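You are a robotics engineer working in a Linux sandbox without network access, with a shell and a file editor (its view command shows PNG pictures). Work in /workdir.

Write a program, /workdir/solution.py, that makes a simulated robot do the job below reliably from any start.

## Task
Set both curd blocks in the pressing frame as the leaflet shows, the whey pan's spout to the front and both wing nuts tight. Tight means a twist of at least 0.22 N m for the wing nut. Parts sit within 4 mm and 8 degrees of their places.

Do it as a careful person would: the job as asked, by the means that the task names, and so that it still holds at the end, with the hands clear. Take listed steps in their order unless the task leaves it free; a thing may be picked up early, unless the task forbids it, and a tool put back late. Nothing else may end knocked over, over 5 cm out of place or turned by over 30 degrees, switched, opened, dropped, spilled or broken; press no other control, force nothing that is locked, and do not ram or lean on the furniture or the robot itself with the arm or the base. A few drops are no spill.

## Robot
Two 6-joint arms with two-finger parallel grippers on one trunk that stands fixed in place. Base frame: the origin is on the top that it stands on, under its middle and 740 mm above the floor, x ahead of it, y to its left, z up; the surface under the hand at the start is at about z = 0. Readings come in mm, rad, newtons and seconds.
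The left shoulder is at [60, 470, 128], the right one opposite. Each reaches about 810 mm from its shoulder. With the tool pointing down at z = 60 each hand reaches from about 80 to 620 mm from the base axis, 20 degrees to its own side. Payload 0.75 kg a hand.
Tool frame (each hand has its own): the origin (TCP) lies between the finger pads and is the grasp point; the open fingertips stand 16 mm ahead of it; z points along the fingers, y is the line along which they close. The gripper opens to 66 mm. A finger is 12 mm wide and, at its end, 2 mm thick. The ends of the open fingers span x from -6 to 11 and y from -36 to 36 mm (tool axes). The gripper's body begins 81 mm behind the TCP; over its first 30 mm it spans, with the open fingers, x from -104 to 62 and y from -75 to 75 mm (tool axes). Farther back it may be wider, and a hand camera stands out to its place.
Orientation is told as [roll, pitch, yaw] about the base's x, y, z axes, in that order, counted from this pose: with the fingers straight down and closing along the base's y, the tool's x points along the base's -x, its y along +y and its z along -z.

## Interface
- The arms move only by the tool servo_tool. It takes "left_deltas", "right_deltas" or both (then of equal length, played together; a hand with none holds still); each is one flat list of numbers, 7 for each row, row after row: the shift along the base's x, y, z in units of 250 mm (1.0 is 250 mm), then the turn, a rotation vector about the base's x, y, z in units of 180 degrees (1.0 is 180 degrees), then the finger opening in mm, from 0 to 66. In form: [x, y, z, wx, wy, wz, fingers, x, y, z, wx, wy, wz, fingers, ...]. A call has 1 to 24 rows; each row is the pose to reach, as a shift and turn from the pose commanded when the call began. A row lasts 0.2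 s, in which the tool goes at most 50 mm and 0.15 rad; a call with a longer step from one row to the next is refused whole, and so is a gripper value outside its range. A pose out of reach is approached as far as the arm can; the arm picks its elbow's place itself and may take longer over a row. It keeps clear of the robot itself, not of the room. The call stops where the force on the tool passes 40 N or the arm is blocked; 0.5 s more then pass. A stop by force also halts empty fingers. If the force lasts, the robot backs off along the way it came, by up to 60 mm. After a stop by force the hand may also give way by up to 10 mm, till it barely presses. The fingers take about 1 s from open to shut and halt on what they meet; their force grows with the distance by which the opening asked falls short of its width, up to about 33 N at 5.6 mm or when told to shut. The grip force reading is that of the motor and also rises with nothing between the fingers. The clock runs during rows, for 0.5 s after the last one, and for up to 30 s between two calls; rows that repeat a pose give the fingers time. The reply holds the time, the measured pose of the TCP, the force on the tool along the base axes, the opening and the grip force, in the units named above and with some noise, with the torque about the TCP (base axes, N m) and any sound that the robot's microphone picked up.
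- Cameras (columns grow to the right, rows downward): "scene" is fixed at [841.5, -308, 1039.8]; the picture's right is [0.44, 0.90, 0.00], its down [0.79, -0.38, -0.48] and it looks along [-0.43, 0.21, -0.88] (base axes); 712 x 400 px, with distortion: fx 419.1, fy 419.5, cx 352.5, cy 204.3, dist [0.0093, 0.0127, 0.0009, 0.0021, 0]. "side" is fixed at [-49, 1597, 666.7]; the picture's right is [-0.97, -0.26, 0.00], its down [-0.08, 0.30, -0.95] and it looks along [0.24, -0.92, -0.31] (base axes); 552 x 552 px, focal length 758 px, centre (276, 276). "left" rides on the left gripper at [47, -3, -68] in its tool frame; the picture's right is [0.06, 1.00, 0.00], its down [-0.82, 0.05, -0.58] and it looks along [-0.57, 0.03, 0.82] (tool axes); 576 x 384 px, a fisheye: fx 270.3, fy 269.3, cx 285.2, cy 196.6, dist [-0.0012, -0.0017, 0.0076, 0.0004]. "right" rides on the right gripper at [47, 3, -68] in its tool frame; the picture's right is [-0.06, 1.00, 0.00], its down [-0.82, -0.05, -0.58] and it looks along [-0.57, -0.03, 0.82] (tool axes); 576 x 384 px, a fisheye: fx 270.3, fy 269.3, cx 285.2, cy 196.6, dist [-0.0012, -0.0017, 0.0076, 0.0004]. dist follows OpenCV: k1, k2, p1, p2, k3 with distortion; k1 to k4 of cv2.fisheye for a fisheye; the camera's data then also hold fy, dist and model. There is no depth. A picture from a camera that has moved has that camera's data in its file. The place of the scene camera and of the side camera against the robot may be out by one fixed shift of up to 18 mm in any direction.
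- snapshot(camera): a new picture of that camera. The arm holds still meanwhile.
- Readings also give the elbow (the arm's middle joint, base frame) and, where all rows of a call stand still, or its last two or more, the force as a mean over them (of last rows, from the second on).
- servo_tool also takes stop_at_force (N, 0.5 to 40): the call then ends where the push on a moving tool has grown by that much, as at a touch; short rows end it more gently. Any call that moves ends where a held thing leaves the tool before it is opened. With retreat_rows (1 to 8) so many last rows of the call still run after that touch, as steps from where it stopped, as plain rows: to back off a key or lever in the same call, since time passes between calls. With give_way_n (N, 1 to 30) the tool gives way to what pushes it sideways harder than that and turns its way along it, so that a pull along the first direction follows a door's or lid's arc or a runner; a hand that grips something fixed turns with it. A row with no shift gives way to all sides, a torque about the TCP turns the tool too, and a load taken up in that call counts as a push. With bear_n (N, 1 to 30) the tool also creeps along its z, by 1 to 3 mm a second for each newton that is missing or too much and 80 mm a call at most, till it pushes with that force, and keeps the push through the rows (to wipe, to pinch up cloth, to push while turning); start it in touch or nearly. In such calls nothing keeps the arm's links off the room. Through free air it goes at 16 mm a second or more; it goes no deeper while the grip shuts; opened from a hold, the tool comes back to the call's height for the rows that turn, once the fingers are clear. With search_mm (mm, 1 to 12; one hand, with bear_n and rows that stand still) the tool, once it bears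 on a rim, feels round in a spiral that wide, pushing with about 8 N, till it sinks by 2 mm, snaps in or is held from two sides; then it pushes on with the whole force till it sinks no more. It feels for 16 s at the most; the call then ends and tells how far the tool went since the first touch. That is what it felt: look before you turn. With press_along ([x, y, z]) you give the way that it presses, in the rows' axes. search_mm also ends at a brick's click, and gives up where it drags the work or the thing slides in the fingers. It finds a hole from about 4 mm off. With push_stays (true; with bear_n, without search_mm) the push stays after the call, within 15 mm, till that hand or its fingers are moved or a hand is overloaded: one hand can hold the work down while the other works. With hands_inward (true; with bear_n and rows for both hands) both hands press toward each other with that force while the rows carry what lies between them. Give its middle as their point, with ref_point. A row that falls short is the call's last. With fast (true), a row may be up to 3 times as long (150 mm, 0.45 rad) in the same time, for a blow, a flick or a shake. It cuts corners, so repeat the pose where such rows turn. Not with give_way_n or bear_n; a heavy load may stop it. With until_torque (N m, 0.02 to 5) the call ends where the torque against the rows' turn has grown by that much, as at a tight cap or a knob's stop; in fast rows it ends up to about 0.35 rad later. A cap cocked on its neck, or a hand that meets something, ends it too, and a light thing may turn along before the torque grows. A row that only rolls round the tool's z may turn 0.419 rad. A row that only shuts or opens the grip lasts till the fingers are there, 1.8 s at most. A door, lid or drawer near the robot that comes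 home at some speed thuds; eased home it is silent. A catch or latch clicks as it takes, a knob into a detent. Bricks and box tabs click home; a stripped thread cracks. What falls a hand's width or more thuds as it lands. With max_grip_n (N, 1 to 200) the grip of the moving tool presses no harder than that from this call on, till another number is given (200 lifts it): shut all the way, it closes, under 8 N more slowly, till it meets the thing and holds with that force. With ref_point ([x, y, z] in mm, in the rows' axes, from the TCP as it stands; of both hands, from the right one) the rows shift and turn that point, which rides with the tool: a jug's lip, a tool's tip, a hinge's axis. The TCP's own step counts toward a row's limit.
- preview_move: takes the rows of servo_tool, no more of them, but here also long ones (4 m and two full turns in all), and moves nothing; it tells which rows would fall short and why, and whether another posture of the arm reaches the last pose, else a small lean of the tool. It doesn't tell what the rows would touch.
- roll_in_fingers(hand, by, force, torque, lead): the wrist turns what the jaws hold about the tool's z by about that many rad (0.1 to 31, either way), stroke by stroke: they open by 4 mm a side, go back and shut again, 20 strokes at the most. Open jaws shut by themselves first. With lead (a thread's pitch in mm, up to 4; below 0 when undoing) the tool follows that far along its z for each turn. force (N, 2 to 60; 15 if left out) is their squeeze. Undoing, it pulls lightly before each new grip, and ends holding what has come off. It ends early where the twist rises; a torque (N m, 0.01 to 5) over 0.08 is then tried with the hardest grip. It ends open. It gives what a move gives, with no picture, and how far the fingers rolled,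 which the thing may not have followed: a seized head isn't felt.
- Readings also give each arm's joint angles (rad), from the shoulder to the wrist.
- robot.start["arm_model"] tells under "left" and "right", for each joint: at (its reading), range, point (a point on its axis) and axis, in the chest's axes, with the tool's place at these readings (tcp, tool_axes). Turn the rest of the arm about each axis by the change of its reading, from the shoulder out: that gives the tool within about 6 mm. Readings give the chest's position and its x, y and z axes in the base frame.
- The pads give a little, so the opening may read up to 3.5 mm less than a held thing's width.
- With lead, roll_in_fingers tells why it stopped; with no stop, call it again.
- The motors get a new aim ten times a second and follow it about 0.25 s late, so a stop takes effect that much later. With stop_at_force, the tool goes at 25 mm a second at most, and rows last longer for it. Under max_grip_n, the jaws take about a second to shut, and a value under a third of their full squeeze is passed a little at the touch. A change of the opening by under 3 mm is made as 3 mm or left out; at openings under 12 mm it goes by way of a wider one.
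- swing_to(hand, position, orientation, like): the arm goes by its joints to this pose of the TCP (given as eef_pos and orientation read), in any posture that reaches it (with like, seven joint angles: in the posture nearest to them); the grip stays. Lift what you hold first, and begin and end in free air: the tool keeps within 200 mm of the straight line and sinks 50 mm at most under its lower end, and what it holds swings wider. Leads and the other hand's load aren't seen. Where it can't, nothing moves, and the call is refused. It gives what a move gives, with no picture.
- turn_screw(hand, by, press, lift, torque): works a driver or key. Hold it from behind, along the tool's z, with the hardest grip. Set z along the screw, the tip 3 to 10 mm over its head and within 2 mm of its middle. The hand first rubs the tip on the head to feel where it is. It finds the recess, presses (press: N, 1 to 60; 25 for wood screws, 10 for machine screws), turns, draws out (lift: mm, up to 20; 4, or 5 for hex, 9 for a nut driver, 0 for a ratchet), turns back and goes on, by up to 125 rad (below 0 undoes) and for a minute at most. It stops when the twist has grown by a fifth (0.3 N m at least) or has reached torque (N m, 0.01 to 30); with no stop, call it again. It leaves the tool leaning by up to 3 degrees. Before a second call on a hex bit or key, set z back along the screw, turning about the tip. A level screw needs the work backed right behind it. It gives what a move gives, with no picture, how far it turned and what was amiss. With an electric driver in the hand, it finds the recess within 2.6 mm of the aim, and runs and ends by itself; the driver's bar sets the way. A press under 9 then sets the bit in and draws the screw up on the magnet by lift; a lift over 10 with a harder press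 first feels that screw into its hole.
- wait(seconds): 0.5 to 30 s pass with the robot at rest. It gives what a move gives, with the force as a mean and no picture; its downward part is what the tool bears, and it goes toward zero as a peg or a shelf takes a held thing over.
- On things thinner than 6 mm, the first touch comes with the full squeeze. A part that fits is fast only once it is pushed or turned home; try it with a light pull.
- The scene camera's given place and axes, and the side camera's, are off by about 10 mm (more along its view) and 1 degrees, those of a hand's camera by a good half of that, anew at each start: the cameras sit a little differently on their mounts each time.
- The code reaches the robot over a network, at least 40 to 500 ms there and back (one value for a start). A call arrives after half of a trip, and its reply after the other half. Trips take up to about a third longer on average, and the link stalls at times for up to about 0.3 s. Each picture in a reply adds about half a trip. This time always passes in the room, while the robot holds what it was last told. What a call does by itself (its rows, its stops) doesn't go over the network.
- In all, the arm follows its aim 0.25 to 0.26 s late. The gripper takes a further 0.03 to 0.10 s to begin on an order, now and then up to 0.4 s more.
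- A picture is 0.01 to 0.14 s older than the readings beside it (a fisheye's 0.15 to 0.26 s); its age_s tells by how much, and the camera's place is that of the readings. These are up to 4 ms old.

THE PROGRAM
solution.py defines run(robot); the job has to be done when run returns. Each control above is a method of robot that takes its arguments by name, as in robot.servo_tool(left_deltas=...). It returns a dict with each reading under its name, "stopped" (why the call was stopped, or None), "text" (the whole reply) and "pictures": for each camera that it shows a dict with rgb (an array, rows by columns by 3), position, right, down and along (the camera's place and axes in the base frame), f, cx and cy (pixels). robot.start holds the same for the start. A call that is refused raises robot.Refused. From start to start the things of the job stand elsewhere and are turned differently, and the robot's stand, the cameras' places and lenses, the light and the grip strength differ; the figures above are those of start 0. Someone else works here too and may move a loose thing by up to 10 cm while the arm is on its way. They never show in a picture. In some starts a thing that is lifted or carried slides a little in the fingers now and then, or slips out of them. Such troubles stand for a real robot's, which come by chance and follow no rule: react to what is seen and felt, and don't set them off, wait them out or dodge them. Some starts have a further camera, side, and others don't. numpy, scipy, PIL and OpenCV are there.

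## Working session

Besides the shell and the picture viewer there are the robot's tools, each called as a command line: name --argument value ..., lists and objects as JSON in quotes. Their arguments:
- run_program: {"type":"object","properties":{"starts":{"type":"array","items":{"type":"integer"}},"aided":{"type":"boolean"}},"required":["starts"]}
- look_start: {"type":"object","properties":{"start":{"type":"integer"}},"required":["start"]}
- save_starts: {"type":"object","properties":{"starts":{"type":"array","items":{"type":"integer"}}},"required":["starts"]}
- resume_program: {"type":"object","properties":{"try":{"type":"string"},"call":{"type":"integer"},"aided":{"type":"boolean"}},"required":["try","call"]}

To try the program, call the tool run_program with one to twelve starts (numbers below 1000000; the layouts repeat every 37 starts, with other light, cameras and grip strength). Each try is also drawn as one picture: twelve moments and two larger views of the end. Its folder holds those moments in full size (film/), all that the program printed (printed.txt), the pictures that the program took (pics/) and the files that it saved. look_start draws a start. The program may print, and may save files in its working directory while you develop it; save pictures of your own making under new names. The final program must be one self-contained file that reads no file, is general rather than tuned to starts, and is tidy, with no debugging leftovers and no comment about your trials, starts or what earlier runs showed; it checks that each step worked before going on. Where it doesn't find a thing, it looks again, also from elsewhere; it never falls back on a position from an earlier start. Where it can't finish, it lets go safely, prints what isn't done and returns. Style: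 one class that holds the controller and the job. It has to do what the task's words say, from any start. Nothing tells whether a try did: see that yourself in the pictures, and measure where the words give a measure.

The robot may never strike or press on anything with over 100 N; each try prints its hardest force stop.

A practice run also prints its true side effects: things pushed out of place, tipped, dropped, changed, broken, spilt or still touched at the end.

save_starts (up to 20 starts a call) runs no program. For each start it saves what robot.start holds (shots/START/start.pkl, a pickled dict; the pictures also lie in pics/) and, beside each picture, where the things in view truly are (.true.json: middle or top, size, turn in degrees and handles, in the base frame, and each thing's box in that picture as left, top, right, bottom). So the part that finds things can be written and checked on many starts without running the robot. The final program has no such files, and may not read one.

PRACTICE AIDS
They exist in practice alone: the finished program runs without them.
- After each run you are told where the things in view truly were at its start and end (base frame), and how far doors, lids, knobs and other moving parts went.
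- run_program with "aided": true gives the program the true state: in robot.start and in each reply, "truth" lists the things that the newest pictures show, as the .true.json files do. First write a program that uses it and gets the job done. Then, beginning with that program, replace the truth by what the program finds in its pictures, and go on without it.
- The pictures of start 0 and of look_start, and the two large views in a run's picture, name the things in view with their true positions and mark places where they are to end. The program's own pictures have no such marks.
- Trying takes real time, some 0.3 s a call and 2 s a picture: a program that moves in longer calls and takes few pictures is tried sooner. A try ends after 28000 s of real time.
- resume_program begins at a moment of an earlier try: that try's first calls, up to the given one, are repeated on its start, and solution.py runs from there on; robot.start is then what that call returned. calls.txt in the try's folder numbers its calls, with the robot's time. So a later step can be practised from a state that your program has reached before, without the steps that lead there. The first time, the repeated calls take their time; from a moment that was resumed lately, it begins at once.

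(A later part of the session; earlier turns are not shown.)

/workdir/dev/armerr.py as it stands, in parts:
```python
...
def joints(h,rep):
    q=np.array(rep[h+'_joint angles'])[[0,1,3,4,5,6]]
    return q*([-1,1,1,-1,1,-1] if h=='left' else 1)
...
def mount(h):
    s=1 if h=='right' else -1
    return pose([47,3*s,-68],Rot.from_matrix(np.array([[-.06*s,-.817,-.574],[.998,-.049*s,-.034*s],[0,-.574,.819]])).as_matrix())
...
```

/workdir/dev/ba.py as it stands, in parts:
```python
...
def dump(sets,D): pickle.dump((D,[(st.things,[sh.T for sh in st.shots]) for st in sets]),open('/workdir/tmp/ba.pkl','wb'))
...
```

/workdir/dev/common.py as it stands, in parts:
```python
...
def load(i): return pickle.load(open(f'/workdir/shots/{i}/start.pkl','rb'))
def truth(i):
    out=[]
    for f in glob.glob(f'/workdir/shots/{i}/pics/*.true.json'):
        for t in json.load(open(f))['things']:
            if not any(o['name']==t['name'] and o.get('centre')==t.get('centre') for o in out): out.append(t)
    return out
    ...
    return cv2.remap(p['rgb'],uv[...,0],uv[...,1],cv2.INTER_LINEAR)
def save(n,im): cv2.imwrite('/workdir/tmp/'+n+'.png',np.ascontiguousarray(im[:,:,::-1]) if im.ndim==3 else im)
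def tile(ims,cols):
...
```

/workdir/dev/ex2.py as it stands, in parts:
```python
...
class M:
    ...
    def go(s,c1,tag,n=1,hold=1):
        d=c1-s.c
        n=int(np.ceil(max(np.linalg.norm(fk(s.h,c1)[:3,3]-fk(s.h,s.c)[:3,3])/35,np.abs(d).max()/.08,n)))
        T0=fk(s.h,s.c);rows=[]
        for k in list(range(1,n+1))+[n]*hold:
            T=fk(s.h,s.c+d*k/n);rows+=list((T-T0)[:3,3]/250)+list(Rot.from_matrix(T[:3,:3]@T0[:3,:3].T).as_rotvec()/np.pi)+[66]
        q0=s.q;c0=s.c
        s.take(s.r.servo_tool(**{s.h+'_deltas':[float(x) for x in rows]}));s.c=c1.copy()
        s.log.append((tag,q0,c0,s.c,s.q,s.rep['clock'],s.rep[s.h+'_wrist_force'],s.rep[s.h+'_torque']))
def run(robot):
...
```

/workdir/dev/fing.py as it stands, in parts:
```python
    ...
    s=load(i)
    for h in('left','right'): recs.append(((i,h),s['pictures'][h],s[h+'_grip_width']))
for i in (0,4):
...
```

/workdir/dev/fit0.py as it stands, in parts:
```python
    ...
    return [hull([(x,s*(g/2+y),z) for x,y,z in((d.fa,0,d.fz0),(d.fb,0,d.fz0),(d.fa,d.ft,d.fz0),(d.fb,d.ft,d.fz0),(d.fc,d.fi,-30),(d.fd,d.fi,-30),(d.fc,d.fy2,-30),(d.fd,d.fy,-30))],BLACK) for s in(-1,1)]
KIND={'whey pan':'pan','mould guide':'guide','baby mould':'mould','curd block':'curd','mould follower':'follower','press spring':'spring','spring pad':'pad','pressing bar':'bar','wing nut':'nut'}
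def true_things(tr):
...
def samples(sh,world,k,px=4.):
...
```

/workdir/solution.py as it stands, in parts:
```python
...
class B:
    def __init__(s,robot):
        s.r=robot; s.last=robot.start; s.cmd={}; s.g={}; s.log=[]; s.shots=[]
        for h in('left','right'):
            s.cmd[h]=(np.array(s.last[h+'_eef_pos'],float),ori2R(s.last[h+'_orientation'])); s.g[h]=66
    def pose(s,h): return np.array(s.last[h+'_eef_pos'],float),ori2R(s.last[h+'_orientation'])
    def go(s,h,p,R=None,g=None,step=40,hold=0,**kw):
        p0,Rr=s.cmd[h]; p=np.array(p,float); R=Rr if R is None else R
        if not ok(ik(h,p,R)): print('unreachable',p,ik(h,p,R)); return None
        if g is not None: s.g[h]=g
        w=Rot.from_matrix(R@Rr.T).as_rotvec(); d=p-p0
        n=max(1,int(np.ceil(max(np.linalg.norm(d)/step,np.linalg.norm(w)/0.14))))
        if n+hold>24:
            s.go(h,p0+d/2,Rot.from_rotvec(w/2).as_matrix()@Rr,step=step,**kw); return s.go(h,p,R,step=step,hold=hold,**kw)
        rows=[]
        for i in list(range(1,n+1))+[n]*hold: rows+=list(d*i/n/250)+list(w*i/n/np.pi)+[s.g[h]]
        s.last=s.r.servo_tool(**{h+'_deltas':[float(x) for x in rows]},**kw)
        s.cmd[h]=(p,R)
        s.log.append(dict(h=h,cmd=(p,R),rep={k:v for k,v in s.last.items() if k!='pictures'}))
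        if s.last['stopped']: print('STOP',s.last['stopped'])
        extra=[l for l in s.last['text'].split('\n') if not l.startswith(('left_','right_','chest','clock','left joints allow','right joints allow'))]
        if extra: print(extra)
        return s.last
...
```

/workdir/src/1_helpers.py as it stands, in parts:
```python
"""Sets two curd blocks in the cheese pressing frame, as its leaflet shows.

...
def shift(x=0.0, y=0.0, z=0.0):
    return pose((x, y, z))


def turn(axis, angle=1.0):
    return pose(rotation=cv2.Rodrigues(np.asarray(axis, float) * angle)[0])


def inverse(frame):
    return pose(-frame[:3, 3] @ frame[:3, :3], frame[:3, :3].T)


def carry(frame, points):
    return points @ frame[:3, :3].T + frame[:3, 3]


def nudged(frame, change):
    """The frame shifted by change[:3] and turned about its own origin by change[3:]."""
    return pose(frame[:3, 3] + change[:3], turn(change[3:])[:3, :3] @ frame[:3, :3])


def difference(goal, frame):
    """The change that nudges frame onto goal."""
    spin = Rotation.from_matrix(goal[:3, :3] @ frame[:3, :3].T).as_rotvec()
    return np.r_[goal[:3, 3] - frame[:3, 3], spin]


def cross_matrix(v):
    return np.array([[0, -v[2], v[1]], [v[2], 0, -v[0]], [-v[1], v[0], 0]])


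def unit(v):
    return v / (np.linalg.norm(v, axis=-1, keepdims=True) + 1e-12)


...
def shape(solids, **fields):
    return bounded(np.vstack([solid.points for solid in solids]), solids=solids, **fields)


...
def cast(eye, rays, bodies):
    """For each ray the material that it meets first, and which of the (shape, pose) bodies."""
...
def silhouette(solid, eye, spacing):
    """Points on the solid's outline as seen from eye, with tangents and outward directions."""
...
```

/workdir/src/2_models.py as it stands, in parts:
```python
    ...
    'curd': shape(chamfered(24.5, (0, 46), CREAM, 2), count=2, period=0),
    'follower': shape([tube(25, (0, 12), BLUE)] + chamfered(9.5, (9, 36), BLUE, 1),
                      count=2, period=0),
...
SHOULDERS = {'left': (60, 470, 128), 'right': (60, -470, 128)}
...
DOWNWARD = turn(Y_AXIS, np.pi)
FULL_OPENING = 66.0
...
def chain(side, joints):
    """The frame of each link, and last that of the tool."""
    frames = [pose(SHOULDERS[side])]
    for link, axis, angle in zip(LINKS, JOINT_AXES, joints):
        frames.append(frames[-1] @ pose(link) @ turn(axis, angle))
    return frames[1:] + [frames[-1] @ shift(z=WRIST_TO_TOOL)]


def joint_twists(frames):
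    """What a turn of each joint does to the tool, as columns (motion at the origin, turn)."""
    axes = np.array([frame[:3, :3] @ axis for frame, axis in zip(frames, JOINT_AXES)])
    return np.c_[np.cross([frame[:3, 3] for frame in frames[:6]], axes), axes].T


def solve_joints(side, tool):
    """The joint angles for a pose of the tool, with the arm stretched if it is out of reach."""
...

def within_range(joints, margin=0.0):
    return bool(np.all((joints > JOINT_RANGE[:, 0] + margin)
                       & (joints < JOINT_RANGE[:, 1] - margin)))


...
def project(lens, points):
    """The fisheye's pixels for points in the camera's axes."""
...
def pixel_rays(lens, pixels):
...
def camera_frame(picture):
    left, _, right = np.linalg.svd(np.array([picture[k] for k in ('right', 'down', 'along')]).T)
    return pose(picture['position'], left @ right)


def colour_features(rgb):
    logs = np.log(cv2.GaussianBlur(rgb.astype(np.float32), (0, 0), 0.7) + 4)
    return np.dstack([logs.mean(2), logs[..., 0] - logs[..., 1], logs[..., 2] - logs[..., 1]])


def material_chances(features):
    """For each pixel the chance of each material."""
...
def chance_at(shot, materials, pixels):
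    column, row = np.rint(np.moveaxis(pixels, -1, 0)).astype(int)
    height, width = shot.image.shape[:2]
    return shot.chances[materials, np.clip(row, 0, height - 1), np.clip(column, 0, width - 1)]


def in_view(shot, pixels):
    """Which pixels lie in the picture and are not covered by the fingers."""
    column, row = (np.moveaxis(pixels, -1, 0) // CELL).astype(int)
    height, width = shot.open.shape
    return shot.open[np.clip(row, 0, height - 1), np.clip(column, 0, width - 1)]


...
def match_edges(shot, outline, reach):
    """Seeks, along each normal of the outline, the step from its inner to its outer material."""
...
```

```bash
cd /workdir/src; cat > 3_sight.py <<'E'
# ---------------------------------------------------------------- the controller

JOINT_ERROR = np.array([0.03, 0.02, 0.02, 0.06, 0.06, 0.06])
JOINT_SLACK = np.array([0.0015, 0.0015, 0.0015, 0.004, 0.004, 0.004])
MOUNT_ERROR = np.array([3.5, 3.5, 6.5, 0.006, 0.006, 0.006])


class CurdPress:
    """Sees, plans, moves the arms and does the job."""

    def __init__(self, robot):
        self.robot = robot
        blocks = (slice(first, first + 6) for first in itertools.count(0, 6))
        self.things = [Record(kind=kind, shape=form, block=next(blocks), base=None, parent=None)
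                       for kind, form in SHAPES.items() for _ in range(form.count)]
        self.frame, self.leaflet = self.things[:2]
        self.arms = [Record(kind='arm', side=side, offset=next(blocks), slack=next(blocks),
                            camera=Record(kind='camera', block=next(blocks)), joints=None,
                            table_colour=None, drive=np.zeros(6), fingers=FULL_OPENING)
                     for side in SHOULDERS]
        size = next(blocks).start
        self.state, self.doubt = np.zeros(size), np.zeros((size, size))
        self.take_readings(robot.start)
        for arm in self.arms:
            picture = robot.start['pictures'][arm.side]
            height, width = picture['rgb'].shape[:2]
            cells = np.stack(np.mgrid[:height:CELL, :width:CELL][::-1], -1) + (CELL - 1) / 2
            arm.rays = pixel_rays(picture, cells).reshape(-1, 3)
            arm.lit = np.linalg.norm(cells - (width / 2, height / 2), axis=2) < IMAGE_CIRCLE
            arm.mount = inverse(arm.reading) @ camera_frame(picture)
            axes = np.kron(np.eye(2), arm.mount[:3, :3])
            self.admit(arm.camera, arm.mount, arm, axes * MOUNT_ERROR)
            self.doubt[arm.offset, arm.offset] = np.diag(JOINT_ERROR ** 2)
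            self.doubt[arm.slack, arm.slack] = np.diag(JOINT_SLACK ** 2)
            arm.command = arm.reading

    # ------------------------------------------------------------ the estimate

    def take_readings(self, reply):
        for arm in self.arms:
            joints = np.delete(reply[arm.side + '_joint angles'], 2) * JOINT_SIGNS[arm.side]
            if arm.joints is not None:
                self.loosen_arm(arm, np.abs(joints - arm.joints).sum())
            rotation = Rotation.from_euler('xyz', reply[arm.side + '_orientation']).as_matrix()
            arm.reading = pose(reply[arm.side + '_eef_pos'], rotation) @ DOWNWARD
            arm.joints, arm.opening = joints, reply[arm.side + '_grip_width']
            arm.force = np.array(reply[arm.side + '_wrist_force'])
            arm.torque = np.array(reply[arm.side + '_torque'])

    def loosen_arm(self, arm, travel):
        """The play of the joints is forgotten as the arm moves."""
        kept = np.exp(-travel)
        self.state[arm.slack] *= kept
        self.doubt[arm.slack] *= kept
        self.doubt[:, arm.slack] *= kept
        self.doubt[arm.slack, arm.slack] += np.diag(JOINT_SLACK ** 2 * (1 - kept ** 2))

    def admit(self, thing, base, parent, spread):
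        """Starts the estimate of a thing anew, at the pose base in its parent's axes."""
        thing.base, thing.parent = base, parent
        self.state[thing.block] = self.doubt[thing.block] = self.doubt[:, thing.block] = 0
        self.loosen(thing, spread)

    def loosen(self, thing, spread):
        """Adds doubt: six standard deviations, or a matrix with one likely change a column."""
        spread = np.diag(spread) if np.ndim(spread) == 1 else spread
        self.doubt[thing.block, thing.block] += spread @ spread.T

    def forget(self, thing):
        self.admit(thing, None, None, np.zeros(6))

    def known(self):
        return [thing for thing in self.things if thing.base is not None]

    def joint_errors(self, arm):
        return self.state[arm.offset] + self.state[arm.slack]

    def pose_of(self, item):
        """The true pose of a tool, a camera or a thing."""
        if item is None:
            return np.eye(4)
        if item.kind == 'arm':
            rest = inverse(chain(item.side, item.joints)[-1]) @ item.reading
            return chain(item.side, item.joints + self.joint_errors(item))[-1] @ rest
        return self.pose_of(item.parent) @ self.local_pose(item)

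    def local_pose(self, thing):
        return nudged(thing.base, self.state[thing.block])

    def influence(self, item):
        """How each number of the state moves the item, as (motion at the origin, turn)."""
        result = np.zeros((6, len(self.state)))
        if item is not None and item.kind == 'arm':
            frames = chain(item.side, item.joints + self.joint_errors(item))
            result[:, item.offset] = result[:, item.slack] = joint_twists(frames)
        elif item is not None:
            result, parent = self.influence(item.parent), self.pose_of(item.parent)
            block = np.kron(np.eye(2), parent[:3, :3])
            block[:3, 3:] = cross_matrix(carry(parent, self.local_pose(item)[:3, 3])) @ block[3:, 3:]
            result[:, item.block] = block
        return result

    def bodies(self, without=()):
        return [(thing.shape, self.pose_of(thing)) for thing in self.known()
                if not any(thing is other for other in without)] + [(FIXTURES, np.eye(4))]

    # ------------------------------------------------------------ sight

    def take_picture(self, arm):
        picture = self.robot.snapshot(camera=arm.side)['pictures'][arm.side]
        arm.reading = camera_frame(picture) @ inverse(arm.mount)
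        self.loosen_arm(arm, 0.03)
        shot = Record(arm=arm, lens=picture, image=picture['rgb'].astype(np.float32))
        self.mask_fingers(shot)
        features = colour_features(picture['rgb'])
        cells = features[CELL // 2::CELL, CELL // 2::CELL][shot.open]
        green = cells[(cells[:, 0] > 4) & (cells[:, 1] < -0.05) & (cells[:, 1] > -0.4)
                      & (cells[:, 2] < -0.04) & (cells[:, 2] > -0.5)]
        if len(green) > 150 or arm.table_colour is None:
            arm.table_colour = np.median(green if len(green) else cells, 0)
        shot.chances = material_chances(features - arm.table_colour)
        return shot

    def cell_owners(self, shot, bodies):
        camera = self.pose_of(shot.arm.camera)
        owner = cast(camera[:3, 3], shot.arm.rays @ camera[:3, :3].T, bodies)[1]
        return owner.reshape(shot.arm.lit.shape)

    def mask_fingers(self, shot):
        tool, half = self.pose_of(shot.arm), shot.arm.opening / 2
        fingers = [(FINGERS[side], tool @ shift(y=side * half)) for side in SIDES]
        free = (self.cell_owners(shot, fingers) < 0) & shot.arm.lit
        shot.open = cv2.erode(free.astype(np.uint8), np.ones((3, 3)), borderValue=0) > 0

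    def trace(self, shot, item, samples):
        """An outline in the picture from rows of point, tangent and outward direction."""
        view = inverse(self.pose_of(shot.arm.camera)) @ self.pose_of(item)
        points = samples[:, :3]
        pixels, along, out = (project(shot.lens, carry(view, points + 0.1 * way))
                              for way in (0, samples[:, 3:6], samples[:, 6:9]))
        normals = unit(along - pixels)[:, ::-1] * (1, -1)
        normals *= np.sign(((out - pixels) * normals).sum(1))[:, None]
        return Record(item=item, points=points, pixels=pixels, normals=normals,
                      inner=samples[:, 9].astype(int), outer=np.full(len(points), TABLE))

    @staticmethod
    def select(outline, keep):
        for name in ('points', 'pixels', 'normals', 'inner', 'outer'):
            setattr(outline, name, getattr(outline, name)[keep])

    def finger_outline(self, shot):
        rows = []
        for side, (first, last, outward, count) in itertools.product(SIDES, FINGER_EDGES):
            along = unit(np.subtract(last, first))
            out = unit(np.cross(along, np.subtract(first, shot.arm.mount[:3, 3]))) * outward
            for point in np.linspace(first, last, count + 2)[1:-1] + (0, shot.arm.opening / 2, 0):
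                rows.append(np.r_[np.r_[point, along, -out] * np.tile((1, side, 1), 3), BLACK])
        return self.trace(shot, shot.arm, np.array(rows))

    def outlines(self, shot, items):
        """The outlines that the items should show, each point with the materials beside it."""
        if items[0] is shot.arm:
            return [self.finger_outline(shot)]
        camera, result = self.pose_of(shot.arm.camera), []
        for thing in items:
            eye = carry(inverse(self.pose_of(thing)), camera[:3, 3])
            spacing = max(np.linalg.norm(eye - thing.shape.middle), 70) * 4 / shot.lens['f']
            pieces = [(silhouette(solid, eye, spacing), solid.material)
                      for solid in thing.shape.solids if solid.material != OTHER]
            outline = self.trace(shot, thing, np.vstack(
                [np.c_[piece, np.full(len(piece), material)] for piece, material in pieces]))
            seen = in_view(shot, outline.pixels)
            outline.share = seen.mean()
            self.select(outline, seen)
            result.append(outline)
        where = np.vstack([o.pixels[:, None] + o.normals[:, None] * [[-2.2], [-.8], [.8], [2.2]]
                           for o in result])
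        rays = pixel_rays(shot.lens, where).reshape(-1, 3) @ camera[:3, :3].T
        cuts = np.cumsum([len(outline.points) for outline in result])[:-1]
        materials, owners = (np.split(a.reshape(-1, 4), cuts)
                             for a in cast(camera[:3, 3], rays, self.bodies()))
        numbers = [id(thing) for thing in self.known()]
        for outline, material, owner in zip(result, materials, owners):
            outline.outer = material[:, 3]
            self.select(outline, (owner[:, 1] == numbers.index(id(outline.item)))
                        & (material[:, 0] == outline.inner) & (material[:, 1] == outline.inner)
                        & (material[:, 2] == material[:, 3]) & (material[:, 3] != outline.inner))
        return [outline for outline in result if len(outline.points) >= 6]

    def linearise(self, shot, outline):
        """The outline's pixels now, how they change with a relative twist, and its distances."""
        camera = self.pose_of(shot.arm.camera)
        world = carry(self.pose_of(outline.item), outline.points)
        local = carry(inverse(camera), world)
        pixels = project(shot.lens, local)
        slopes = (project(shot.lens, local[:, None] + 0.01 * camera[:3, :3]) - pixels[:, None])
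        slopes = slopes.transpose(0, 2, 1) * 100
        slopes = np.concatenate([slopes, np.cross(world[:, None], slopes)], 2)
        return pixels, slopes, np.linalg.norm(local, axis=1)

    def sweep(self, shot, outlines, doubt):
        """Tries a grid along the three widest directions of doubt and moves the estimate to the
        best fit. Gives the doubt that is left and that fit, or None if there is no need."""
        camera = self.influence(shot.arm.camera)
        slopes = np.vstack([self.linearise(shot, o)[1] @ (self.influence(o.item) - camera)
                            for o in outlines])
        pick = slice(None, None, len(slopes) // 140 + 1)
        pixels, normals, inner, outer = (np.concatenate([getattr(o, name) for o in outlines])[pick]
                                         for name in ('pixels', 'normals', 'inner', 'outer'))
        slopes = slopes[pick].reshape(-1, len(self.state))
        variances, modes = np.linalg.eigh(slopes @ doubt @ slopes.T)
        peaks = np.linalg.norm(modes.reshape(len(pixels), 2, -1), axis=1).max(0)
        widths = np.sqrt(np.maximum(variances, 0)) * peaks
        top = np.argsort(-widths)[:3]
        if widths[top[0]] < 2.5:
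            return None
        steps = np.maximum(widths[top] * 0.28, 3.5)
        counts = np.rint(2.8 * widths[top] / steps)
        grid = np.array(list(itertools.product(*(np.arange(-n, n + 1) for n in counts)))) * steps
        grid = grid[np.linalg.norm(grid / (widths[top] + 0.1), axis=1) < 3.5]
        moved = (grid @ (modes[:, top] / peaks[top]).T).reshape(len(grid), -1, 2) + pixels
        score = 0
        for side in SIDES:
            where = moved + side * normals * (2.5 if side < 0 else 0.5 * steps[0] + 1)
            sign = chance_at(shot, outer, where) - chance_at(shot, inner, where)
            score = score + side * sign / 4
        if outlines[0].item is not shot.arm:
            score = score * in_view(shot, moved)
        score = score.mean(1)
        best = np.argmax(score * (1 - 0.01 * ((grid / (widths[top] + 0.1)) ** 2).sum(1)))
        rows = (modes[:, top] * peaks[top]).T @ slopes
        gain = doubt @ rows.T / (widths[top] ** 2 + (0.5 * steps) ** 2)
        self.state = self.state + gain @ grid[best] * (1 + (0.5 * steps / widths[top]).min() ** 2)
        return doubt - gain @ rows @ doubt, score[best]

    def solve(self, shot, outlines, prior, tolerance):
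        """One step of the Kalman update from matched edges; gives the doubt that is left."""
        camera = self.influence(shot.arm.camera)
        information, pull = np.zeros_like(self.doubt), np.zeros_like(self.state)
        for outline in outlines:
            pixels, slopes, distances = self.linearise(shot, outline)
            miss = ((pixels - outline.found) * outline.normals).sum(1)
            noise = np.hypot(0.6, 0.25 * shot.lens['f'] / distances)
            trust = np.clip((outline.score - 0.15) / 0.35, 0, 1)
            weight = trust / noise ** 2 / (1 + (miss / (noise * tolerance)) ** 2) ** 1.5
            weight[outline.inner == SHINY] *= 0.4
            sure = (outline.inner != SHINY) & (outline.outer != SHINY)
            outline.support = (trust * (np.abs(miss) < 2.2 * noise))[sure].sum() / max(sure.sum(), 1)
            outline.count = sure.sum()
            # A whole outline may be shifted or swollen a little by light and blur.
            rows = np.c_[(slopes * outline.normals[..., None]).sum(1), outline.normals, noise]
            square, slope = rows.T @ (rows * weight[:, None]), rows.T @ (weight * miss)
            shared = square[:6, 6:] @ np.linalg.inv(square[6:, 6:] + np.diag((12., 12., 4.)))
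            square, slope = square[:6, :6] - shared @ square[6:, :6], slope[:6] - shared @ slope[6:]
            motion = self.influence(outline.item) - camera
            information += motion.T @ square @ motion
            pull += motion.T @ (square @ motion @ (self.state - prior) - slope)
        doubt = np.linalg.solve(np.eye(len(prior)) + self.doubt @ information, self.doubt)
        self.state = prior + doubt @ pull
        return (doubt + doubt.T) / 2

    def fit(self, shot, items, least=0.4):
        """Fits the items to the picture, and keeps what those with enough support tell.
        Gives their outlines, each with its support."""
        prior, doubt = self.state.copy(), self.doubt
        outlines = self.outlines(shot, items)
        for _ in range(5):
            swept = self.sweep(shot, outlines, doubt) if outlines else None
            if swept is None:
                break
            doubt, outlines = swept[0], self.outlines(shot, items)
        for reach in (6, 3, 2):
            if reach < 6:
                outlines = self.outlines(shot, items)
            for outline in outlines:
                match_edges(shot, outline, reach)
            for tolerance in (reach * 0.8, reach * 0.6):
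                self.solve(shot, outlines, prior, tolerance)
        self.solve(shot, outlines, prior, 1.2)
        self.doubt = self.solve(shot, [o for o in outlines if o.support >= least], prior, 1.2)
        return outlines

    def look(self, arm):
        """Takes a picture and updates the estimate; shot.seen tells how well each thing fits."""
        shot = self.take_picture(arm)
        for thing in self.known():
            if thing.parent is None and thing is not self.frame:
                self.loosen(thing, (0.1, 0.1, 0, 0, 0, 0.001))
        outlines = self.fit(shot, self.known()) if self.known() else []
        shot.seen = {id(outline.item): outline for outline in outlines}
        return shot

    def calibrate_fingers(self, shot):
        """Finds where the camera sits on the hand from where the fingers show."""
        outlines = self.fit(shot, [shot.arm], 0.5)
        self.mask_fingers(shot)
        return outlines[0].support >= 0.5

    def blobs(self, shot, form):
        """Patches of the shape's material that no known thing explains, as points on the table."""
        material = form.solids[0].material
        chance = shot.chances[[WHITE, CREAM] if material in (WHITE, CREAM) else [material]].sum(0)
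        chance = cv2.resize(chance, shot.open.shape[::-1], interpolation=cv2.INTER_AREA)
        taken = (self.cell_owners(shot, self.bodies()) >= 0).astype(np.uint8)
        camera = self.pose_of(shot.arm.camera)
        rays = (shot.arm.rays @ camera[:3, :3].T).reshape(*chance.shape, 3)
        depth = (camera[2, 3] - form.middle[2]) / np.maximum(-rays[..., 2], 1e-3)
        spots = camera[:2, 3] + rays[..., :2] * depth[..., None]
        free = ((chance > 0.4) & shot.open & (cv2.dilate(taken, np.ones((3, 3))) == 0)
                & (depth < 560 + form.size)
                & np.all((spots > TABLE_TOP[0]) & (spots < TABLE_TOP[1]), 2))
        count, labels = cv2.connectedComponents(free.astype(np.uint8))
        areas = np.bincount(labels.ravel(), ((depth * CELL / shot.lens['f']) ** 2).ravel())
        return [spots[labels == label] for label in np.argsort(-areas)
                if label and 0.15 < areas[label] / form.size ** 2 < 14][:6]

    def guesses(self, form, spots):
        """Poses in which the shape could stand on a patch."""
        middle = spots.mean(0)
        if not form.period:
            yaws = [0]
        elif form is SHAPES['leaflet']:
            yaws = [-0.3, 0, 0.3]
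        elif form.size < 50:
            yaws = np.arange(0, form.period, np.pi / 6)
        else:
            axis = np.linalg.eigh(np.cov(spots.T))[1][:, 0]
            yaws = np.arctan2(axis[1], axis[0]) + np.arange(0, form.period, np.pi / 2)
        return [shift(*middle) @ turn(Z_AXIS, yaw) @ shift(*-form.middle[:2]) for yaw in yaws]

    def try_patch(self, shot, thing, spots):
        """Takes the thing to stand on the patch if its outline fits there."""
        state, doubt = self.state.copy(), self.doubt.copy()
        width = max(0.25 * thing.shape.size, 0.5 * spots.std(0).max())
        spread = (width, width, 0.1, 0.002, 0.002, 0.15 if thing.shape.period else 0)
        ranking = []
        for guess in self.guesses(thing.shape, spots):
            self.admit(thing, guess, None, spread)
            outlines = self.outlines(shot, [thing])
            swept = self.sweep(shot, outlines, self.doubt) if outlines else None
            if swept is not None and swept[1] > 0.2:
                ranking.append((swept[1], self.pose_of(thing)))
            self.state = state.copy()
        best = None
        for _, guess in sorted(ranking, key=lambda entry: -entry[0])[:2]:
            self.admit(thing, guess, None, spread)
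            for outline in self.fit(shot, [thing]):
                if (outline.share > (0.7 if thing.shape.size < 100 else 0.55) and outline.count > 12
                        and outline.support > (best[0].support if best else 0.7)):
                    best = outline, self.state, self.doubt, guess
            self.state, self.doubt = state.copy(), doubt.copy()
        if best is None:
            self.forget(thing)
            return False
        shot.seen[id(thing)], self.state, self.doubt, thing.base = best
        return True

    def discover(self, shot):
        """Seeks in the picture the things whose places are not known."""
        for thing in self.things:
            if thing.base is None:
                any(self.try_patch(shot, thing, spots) for spots in self.blobs(shot, thing.shape))

E
cat > /workdir/dev/build.py <<'E'
import glob,sys
src=''.join(open(f).read() for f in sorted(glob.glob('/workdir/src/[0-9]_*.py')))
open('/workdir/dev/sol.py','w').write(src)
if len(sys.argv)>1:
    extra='' if sys.argv[1]=='final' else ''.join('\n\n'+open('/workdir/dev/'+a+'.py').read() for a in sys.argv[1:])
    open('/workdir/solution.py','w').write(src+extra)
E
cd /workdir/dev; python build.py; cat > viz.py <<'E'
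from sol import *
import pickle,time
np.set_printoptions(precision=2,suppress=True,linewidth=190)
KIND={'whey pan':'pan','mould guide':'guide','baby mould':'mould','curd block':'curd','mould follower':'follower','press spring':'spring','spring pad':'pad','pressing bar':'bar','wing nut':'nut','leaflet':'leaflet'}
def save(n,im): cv2.imwrite('/workdir/tmp/'+n+'.png',np.ascontiguousarray(im[:,:,::-1]) if im.ndim==3 else im)
def tile(ims,cols):
    ims=list(ims)
    while len(ims)%cols: ims.append(ims[0]*0)
    return np.vstack([np.hstack(ims[r:r+cols]) for r in range(0,len(ims),cols)])
PAL=np.array([(0,110,0),(220,160,80),(130,130,130),(0,0,255),(255,255,255),(255,255,120),(255,0,0),(60,0,60),(255,120,0),(0,0,0),(0,0,0)],np.float32)
def classes(shot): return np.clip(np.einsum('khw,kc->hwc',shot.chances,PAL),0,255).astype(np.uint8)
def draw(c,shot,outlines=None,sc=1,base=None,flip=True):
    im=(shot.lens['rgb'] if base is None else base).copy()
    m=cv2.resize(shot.open.astype(np.uint8),im.shape[1::-1],interpolation=cv2.INTER_NEAREST);im[(m==0),0]=np.minimum(im[m==0,0].astype(int)+35,255)
    if sc!=1: im=cv2.resize(im,None,fx=sc,fy=sc,interpolation=cv2.INTER_CUBIC)
    outlines=list(shot.seen.values()) if outlines is None else outlines;T=[]
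    for o in outlines:
        if o.item.kind!='arm' and o.item.base is None: continue
        px=c.linearise(shot,o)[0];miss=((px-o.found)*o.normals).sum(1)
        for u,w,d in zip(px,o.score,miss): cv2.circle(im,tuple(int(x) for x in((u+.5)*sc-.5)*8),7,(255,0,0) if w<.25 else (0,255,0) if abs(d)<1 else (255,0,255),-1,cv2.LINE_AA,3)
        T.append((px.mean(0)*sc,'%s %.2f'%(o.item.kind[:2],o.support)))
    H,W=im.shape[:2]
    if flip: im=np.ascontiguousarray(im[::-1,::-1])
    for u,t in T: cv2.putText(im,t,(int(W-u[0])+10,int(H-u[1])-10) if flip else (int(u[0]),int(u[1])),0,.4,(255,255,0),1)
    return im
def errors(c,truth):
    out=[]
    for t in c.known():
        T=c.pose_of(t);m=carry(T,t.shape.middle);tr=[np.array(x['centre']) for x in truth if KIND.get(x['name'])==t.kind]
        e=min((m-x for x in tr),key=np.linalg.norm) if tr else m
        out.append('%s(%.0f,%.0f)'%(t.kind[:3],e[0],e[1]))
    return ' '.join(out)
E
cat > t8.py <<'E'
from viz import *
import common,sys
st=int(sys.argv[1]);d=pickle.load(open(f'/workdir/runs/007_start{st}/data.pkl','rb'))
class R:
    start=common.load(st)
    def snapshot(s,camera): return {'pictures':{camera:s.pic}}
r=R();c=CurdPress(r);tr=common.truth(st);ims=[]
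for n,s in enumerate(d['shots']):
    if n%20 in(1,2,3): continue
    t0=time.time();r.pic=s['pic'];c.take_readings(s['rep']);arm=c.arms[s['cam']=='right']
    if n%20==0:
        sh=c.take_picture(arm);o=c.fit(sh,[arm]);print('fingers',o[0].support,c.state[arm.camera.block]);ims.append(draw(c,sh,o))
    sh=c.look(arm);t1=time.time();c.discover(sh)
    print(n,'%.1f %.1f'%(t1-t0,time.time()-t1),arm.table_colour,' '.join('%s%.0f'%(o.item.kind[:2],o.support*100) for o in sh.seen.values()));ims.append(draw(c,sh))
    if n%20 in(6,19): print(errors(c,tr),np.degrees(c.state[arm.offset]))
save('a',tile(ims[:9],3))
E
python t8.py 4
```

```text
fingers 0.08485086441040039 [0. 0. 0. 0. 0. 0.]
0 0.3 1.1 [ 4.887 -0.147 -0.173] fo100 nu98
4 0.1 1.2 [ 5.075 -0.115 -0.162] nu94 fo100 nu86
5 0.1 1.3 [ 5.038 -0.123 -0.173] fo79 nu87 sp93
6 0.1 0.9 [ 4.957 -0.122 -0.173] fo96 sp89 cu87 cu82 sp89
cur(9,-6) cur(9,-7) fol(4,-6) fol(10,-2) spr(8,-7) spr(8,-3) nut(6,-4) nut(7,-3) [-1.28   0.305  0.105  0.487  0.148  0.364]
7 0.1 0.9 [ 4.936 -0.132 -0.168] cu92 fo100 fo91 sp83 nu84 nu84 pa80
8 0.1 1.0 [ 4.811 -0.148 -0.176] cu86 cu100 fo100 fo88 sp99 sp86 nu100 nu97 mo97
9 0.2 1.0 [ 4.972 -0.118 -0.169] cu100 cu100 sp92 pa87 nu83
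10 0.2 1.1 [ 4.951 -0.142 -0.178] mo100 fo85 sp98 sp93 pa89 nu95 nu89
11 0.2 0.6 [ 5.073 -0.121 -0.167] cu92 fo100 pa58 nu80 nu100
12 0.1 0.8 [ 4.937 -0.121 -0.17 ] cu90 cu83 fo88 sp100 sp75 mo87
13 0.1 0.7 [ 4.948 -0.126 -0.173] cu98 cu88 fo87 sp75
14 0.1 0.8 [ 4.922 -0.132 -0.181] mo90 cu98 cu95 sp100 sp76 nu93
15 0.1 0.2 [ 4.988 -0.12  -0.164] cu79 cu83 fo97 sp86 sp82 pa82 nu73 nu99
16 0.2 0.7 [ 5.036 -0.125 -0.172] mo86 cu83 cu87 fo100 fo70 sp100 sp77 nu92
17 0.1 0.7 [ 4.916 -0.126 -0.175] cu95 cu88 fo86 sp100 sp90
18 0.2 0.7 [ 4.904 -0.127 -0.174] mo91 cu90 cu84 fo100 sp95 sp69 nu91
19 0.2 0.7 [ 4.833 -0.139 -0.174] mo100 cu89 cu77 fo97 fo93 sp96 pa83 nu89 nu89
mou(1,-8) mou(6,-13) cur(5,-5) cur(5,-7) fol(2,-7) fol(9,-2) spr(5,-10) spr(7,-2) pad(14,-3) nut(3,-4) nut(5,-3) [-1.381  0.147  0.064  0.667  0.246  0.609]
fingers 0.10006322860717773 [0. 0. 0. 0. 0. 0.]
20 0.3 0.8 [ 4.953 -0.121 -0.174] fo19 pa88 ba100 pa98
24 0.2 1.0 [ 4.55  -0.151 -0.197] mo94 cu92 cu83 fo100 fo100 sp100 sp100 fr98
25 0.3 0.5 [ 4.693 -0.149 -0.195] fr85 ba93 mo90 cu84 cu86 fo100 fo100 sp89 sp92 gu74
26 0.2 0.3 [ 4.643 -0.149 -0.186] fr62 ba100 gu40 mo89 mo93 cu82 fo99 sp100 sp90 nu98 nu90
fra(376,57) bar(9,-5) gui(-31,-72) mou(1,-6) mou(5,-9) cur(4,-4) cur(4,-5) fol(1,-5) fol(6,-2) spr(4,-7) spr(5,-1) pad(10,-3) pad(12,-3) nut(2,-3) nut(3,-2) [-0.312 -0.041  0.147 -0.187 -3.024 -1.535]
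27 0.3 0.9 [ 4.539 -0.151 -0.201] fr96 ba86 gu93 mo92 cu97 cu81 fo100 fo100 sp100 sp100
28 0.2 0.5 [ 4.651 -0.15  -0.185] fr73 gu47 mo88 mo91 cu84 fo100 sp100 nu95 nu90
29 0.2 0.1 [ 4.788 -0.138 -0.189] fr89 ba96 gu31 cu85 cu87 fo100 fo86 sp84
30 0.2 0.4 [ 4.677 -0.148 -0.192] fr79 ba98 gu48 mo80 cu100 fo71 sp95 sp92 nu93 nu94
31 0.5 0.4 [ 4.662 -0.148 -0.193] fr85 ba86 gu48 mo84 cu100 cu89 fo96 sp100 sp93 nu99
32 0.2 0.5 [ 4.624 -0.148 -0.188] fr91 ba100 gu61 mo100 mo91 sp100 sp100 nu95 nu93
33 0.3 0.4 [ 4.766 -0.139 -0.191] fr86 gu22 cu73 fo98 sp87 pa82 nu87 nu93
34 0.4 0.4 [ 4.684 -0.15  -0.192] fr90 ba99 gu40 mo90 mo82 cu73 cu93 fo100 sp100 sp84 nu82 nu100
35 0.2 1.1 [ 4.597 -0.149 -0.191] fr86 gu19 mo91 mo84 cu80 fo100 fo85 sp100 sp90 nu84 nu100
36 0.2 0.4 [ 4.687 -0.147 -0.192] fr82 ba92 gu51 mo88 sp99 sp93 nu99 nu93
37 0.6 0.4 [ 4.621 -0.15  -0.189] fr66 ba99 gu53 mo93 cu90 cu90 fo98 sp100 sp97 nu94 nu84
38 0.3 0.0 [ 4.708 -0.148 -0.199] fr100 mo48 cu85 cu90 fo96 fo100 sp95 sp94
39 0.3 0.4 [ 4.695 -0.149 -0.199] fr95 ba86 gu85 mo78 cu92 cu100 fo100 fo100 sp99 sp100 le78
fra(376,57) lea(660,47) bar(8,-5) gui(-31,-72) mou(1,-5) mou(4,-9) cur(4,-4) cur(4,-5) fol(1,-4) fol(6,-2) spr(4,-7) spr(5,-1) pad(9,-3) pad(11,-3) nut(2,-2) nut(4,-1) [-0.381 -0.134 -0.094 -0.05  -2.64  -1.619]
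```

View /workdir/tmp/a.png

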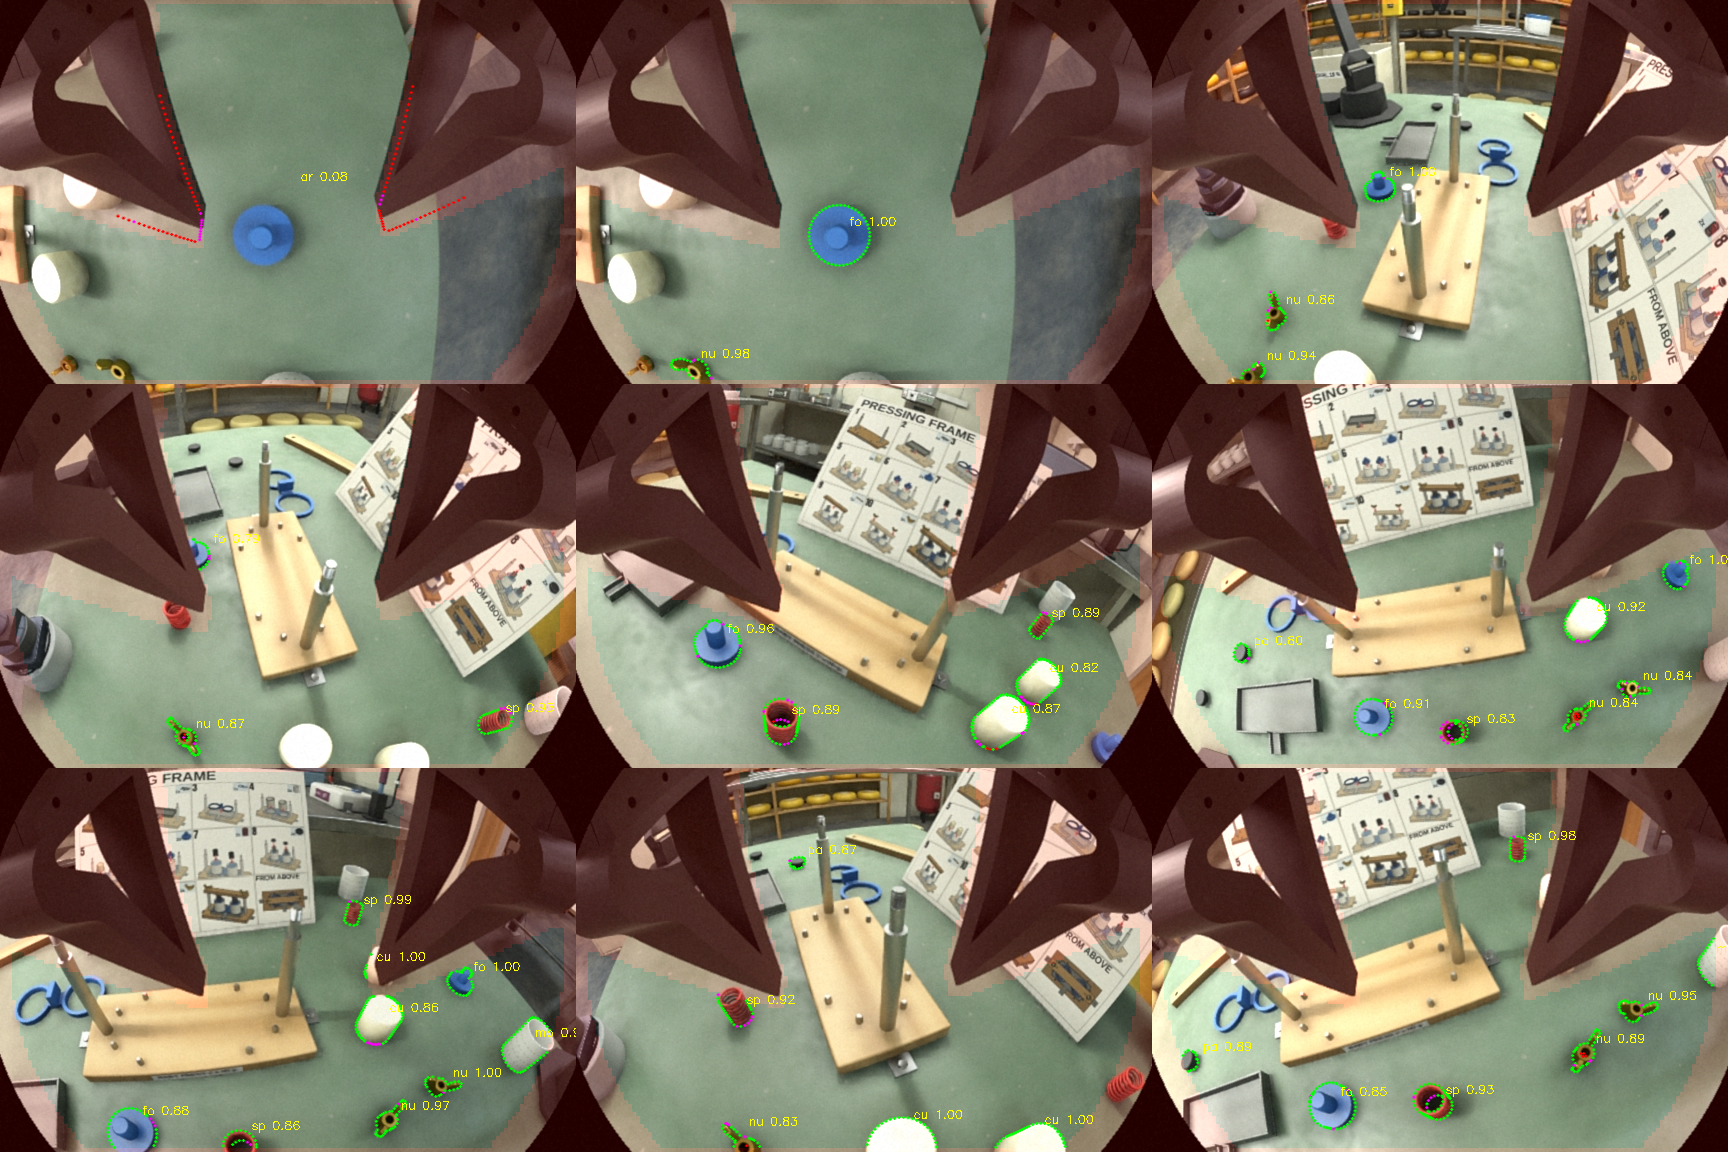

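```bash
cd /workdir/src; python - <<'E'
s=open('3_sight.py').read()
s=s.replace("np.r_[point, along, -out] * np.tile","np.r_[point, along, out] * np.tile")
s=s.replace("table_colour=None, drive=np.zeros(6), fingers=FULL_OPENING)","table_colour=None, fingers=FULL_OPENING)")
s=s.replace("            arm.command = arm.reading\n","            arm.lead = np.mean(lead_bounds(arm.side, arm.joints), 0)\n")
open('3_sight.py','w').write(s)
s=open('2_models.py').read()
s=s.replace('''def within_range(''','''def lead_bounds(side, joints):
    """How far each motor's aim must lie from its joint for friction to let it turn either way."""
    wrist = chain(side, joints)[4][:2, 3] - SHOULDERS[side][:2]
    load = max(np.linalg.norm(wrist), 230) / 380
    friction = np.array([3, 15 * load, 5, 2.5, 2.5, 2.5]) * 0.9e-3
    sag = np.array([0, -13 * load, -7, 0, 0, 0]) * 1e-3
    return sag - friction, sag + friction


def within_range(''')
open('2_models.py','w').write(s)
E
cat > 4_motion.py <<'E'
    # ------------------------------------------------------------ motion

    def posture(self, arm):
        """The true joint angles."""
        return solve_joints(arm.side, arm.reading) + self.joint_errors(arm)

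    def follow(self, arm, postures, hold=1, **options):
        """Plays true postures, one a row, with each motor's aim leading by its joint's friction."""
        targets = [posture - self.joint_errors(arm) for posture in postures]
        targets = [solve_joints(arm.side, arm.reading)] + targets + targets[-1:] * hold
        lead, aims = arm.lead, [targets[0] + arm.lead]
        for before, after in zip(targets, targets[1:]):
            lead = np.clip(lead + 12 * (after - before), *lead_bounds(arm.side, after))
            aims += [before + lead] * (len(aims) == 1) + [after + lead]
        tools = [chain(arm.side, aim)[-1] for aim in aims]
        for first in range(1, len(tools), 24):
            rows = [np.r_[difference(tool, tools[first - 1]) / ROW_UNITS, arm.fingers]
                    for tool in tools[first:first + 24]]
            reply = self.robot.servo_tool(
                **{arm.side + '_deltas': np.concatenate(rows).tolist()}, **options)
            self.take_readings(reply)
            if reply['stopped']:
                break
        reached = solve_joints(arm.side, arm.reading)
        bounds = lead_bounds(arm.side, reached)
        arm.lead = np.mean(bounds, 0) if reply['stopped'] else np.clip(aims[-1] - reached, *bounds)
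        return reply['stopped']

    @staticmethod
    def paced(side, postures, pace):
        """Postures a row apart along a path, starting and ending gently; pace is in mm a row."""
        postures = np.vstack([np.linspace(a, b, int(np.abs(b - a).max() / 0.1) + 1, False)
                              for a, b in zip(postures, postures[1:])] + [postures[-1]])
        tools = [chain(side, posture)[-1] for posture in postures]
        steps = np.array([difference(b, a) for a, b in zip(tools, tools[1:])])
        rows = np.maximum(np.linalg.norm(steps[:, :3], axis=1) / pace,
                          np.linalg.norm(steps[:, 3:], axis=1) / 0.11)
        rows = np.r_[0, np.cumsum(rows + 1e-6)]
        count = int(rows[-1]) + (3 if rows[-1] > 1 else 1)
        speeds = np.minimum(np.minimum(np.arange(count) + 1, count - np.arange(count)), 3)
        marks = np.cumsum(speeds) / speeds.sum() * rows[-1]
        return np.array([np.interp(marks, rows, angles) for angles in postures.T]).T

    def travel(self, arm, postures, pace=30, **options):
        return self.follow(arm, self.paced(arm.side, [self.posture(arm)] + postures, pace),
                           **options)

    @staticmethod
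    def straight(side, start, goal):
        """Postures along the straight line between two poses of the tool."""
        change = difference(goal, start)
        count = int(max(np.linalg.norm(change[:3]) / 15, np.linalg.norm(change[3:]) / 0.08)) + 1
        return [solve_joints(side, nudged(start, change * (k + 1) / count)) for k in range(count)]

    def glide(self, arm, goal, pace=12, **options):
        return self.travel(arm, self.straight(arm.side, self.pose_of(arm), goal), pace, **options)

    def set_fingers(self, arm, opening, **options):
        arm.fingers = float(np.clip(opening, 0, FULL_OPENING))
        rows = [0, 0, 0, 0, 0, 0, arm.fingers] * 2
        self.take_readings(self.robot.servo_tool(**{arm.side + '_deltas': rows}, **options))

    @staticmethod
    def outlook(arm, azimuth, radius, height=290, tilt=-0.2, roll=0.0):
        """A pose of the tool over the table, with the azimuth counted toward the other arm."""
        inward = 1 if arm.side == 'right' else -1
        return (shift(*SHOULDERS[arm.side][:2]) @ turn(Z_AXIS, inward * azimuth)
                @ shift(radius, 0, height) @ turn(Z_AXIS, inward * roll) @ turn(Y_AXIS, -tilt)
                @ DOWNWARD)

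E
cat > 8_job.py <<'E'
    def survey(self):
        for arm in self.arms:
            self.travel(arm, [solve_joints(arm.side, self.outlook(arm, 0.3, 260))])
        for arm in self.arms[::-1]:
            for azimuth, radius, roll, opening in SURVEY:
                arm.fingers = opening
                self.travel(arm, [solve_joints(arm.side, self.outlook(arm, azimuth, radius, roll=roll))], hold=2)
                self.look(arm)
            self.travel(arm, [solve_joints(arm.side, self.outlook(arm, 0, 200, tilt=0))])

    def run(self):
        self.survey()


SURVEY = ((0.45, 330, 0, 66), (0.95, 330, 0, 66), (1.3, 330, -0.3, 66), (1.45, 250, 0.3, 66), (1.9, 170, 0, 10),
          (1.1, 170, 0, 10), (0.3, 170, 0, 10), (-0.5, 190, 0, 10), (-0.1, 330, 0, 66), (0.65, 400, 0.6, 66))
ROW_UNITS = np.array([250, 250, 250, np.pi, np.pi, np.pi])
E
cat > 9_run.py <<'E'


def run(robot):
    CurdPress(robot).run()
E
cat > ../dev/rec.py <<'E'
import pickle, traceback
class Recorder:
    def __init__(s,robot): s.r=robot;s.start=robot.start;s.Refused=robot.Refused;s.log=[('start',{},robot.start)]
    def __getattr__(s,name):
        def call(**kw):
            rep=getattr(s.r,name)(**kw);s.log.append((name,kw,rep));return rep
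        return call
    def save(s):
        for n,kw,rep in s.log:
            for c,p in list(rep.get('pictures',{}).items()):
                if 'rgb' in p: rep['pictures'][c]={**p,'rgb':cv2.imencode('.png',p['rgb'])[1]}
        pickle.dump(s.log,open('log.pkl','wb'))
E
cat > ../dev/ex4.py <<'E'
def run(robot):
    r=Recorder(robot);c=CurdPress(r)
    c.look=lambda arm:r.snapshot(camera=arm.side)
    c.survey();r.save()
E
cd ../dev; python build.py rec ex4; df -h /workdir | tail -1
```

```text
/dev/vda        252G  1.8G   80G   3% /
```

run_program --starts '[1]'

```text
start 1: the program ran to its end; ended at 77 s after 44 calls; force stops 0; side effects: none; picture: runs/011_start1/film.png
truly, at the start (base frame, mm): whey pan middle [257.0, 140.0, 9.0], turned -106.0 degrees; mould guide middle [423.0, 239.0, 15.0], turned -101.0 degrees; baby mould middle [328.0, -337.0, 33.0], turned 87.0 degrees; curd block middle [497.0, -235.0, 23.0], turned -121.0 degrees; mould follower middle [231.0, -458.0, 18.0], turned 85.0 degrees; press spring middle [343.0, -571.0, 20.0], turned -125.0 degrees; spring pad middle [210.0, 433.0, 9.0], turned -17.0 degrees; baby mould middle [410.0, -468.0, 33.0], turned 42.0 degrees; curd block middle [412.0, -376.0, 23.0], turned -102.0 degrees; mould follower middle [506.0, -46.0, 18.0], turned -40.0 degrees; press spring middle [239.0, -69.0, 20.0], turned 18.0 degrees; spring pad middle [431.0, 407.0, 9.0], turned 114.0 degrees; pressing bar middle [524.0, 184.0, 9.0], turned -95.0 degrees; wing nut middle [172.0, -203.0, 13.0], turned -83.0 degrees; wing nut middle [144.0, -296.0, 13.0], turned 128.0 degrees
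truly, at the end (base frame, mm): whey pan middle [257.0, 140.0, 9.0], turned -106.0 degrees; mould guide middle [423.0, 239.0, 15.0], turned -101.0 degrees; baby mould middle [328.0, -337.0, 33.0], turned 87.0 degrees; curd block middle [497.0, -235.0, 23.0], turned -121.0 degrees; mould follower middle [231.0, -458.0, 18.0], turned 85.0 degrees; press spring middle [343.0, -571.0, 20.0], turned -125.0 degrees; spring pad middle [210.0, 433.0, 9.0], turned -17.0 degrees; baby mould middle [410.0, -468.0, 33.0], turned 42.0 degrees; curd block middle [412.0, -376.0, 23.0], turned -102.0 degrees; mould follower middle [506.0, -46.0, 18.0], turned -40.0 degrees; press spring middle [239.0, -69.0, 20.0], turned 18.0 degrees; spring pad middle [431.0, 407.0, 9.0], turned 114.0 degrees; pressing bar middle [524.0, 184.0, 9.0], turned -95.0 degrees; wing nut middle [172.0, -203.0, 13.0], turned -83.0 degrees; wing nut middle [144.0, -296.0, 13.0], turned 128.0 degrees
```

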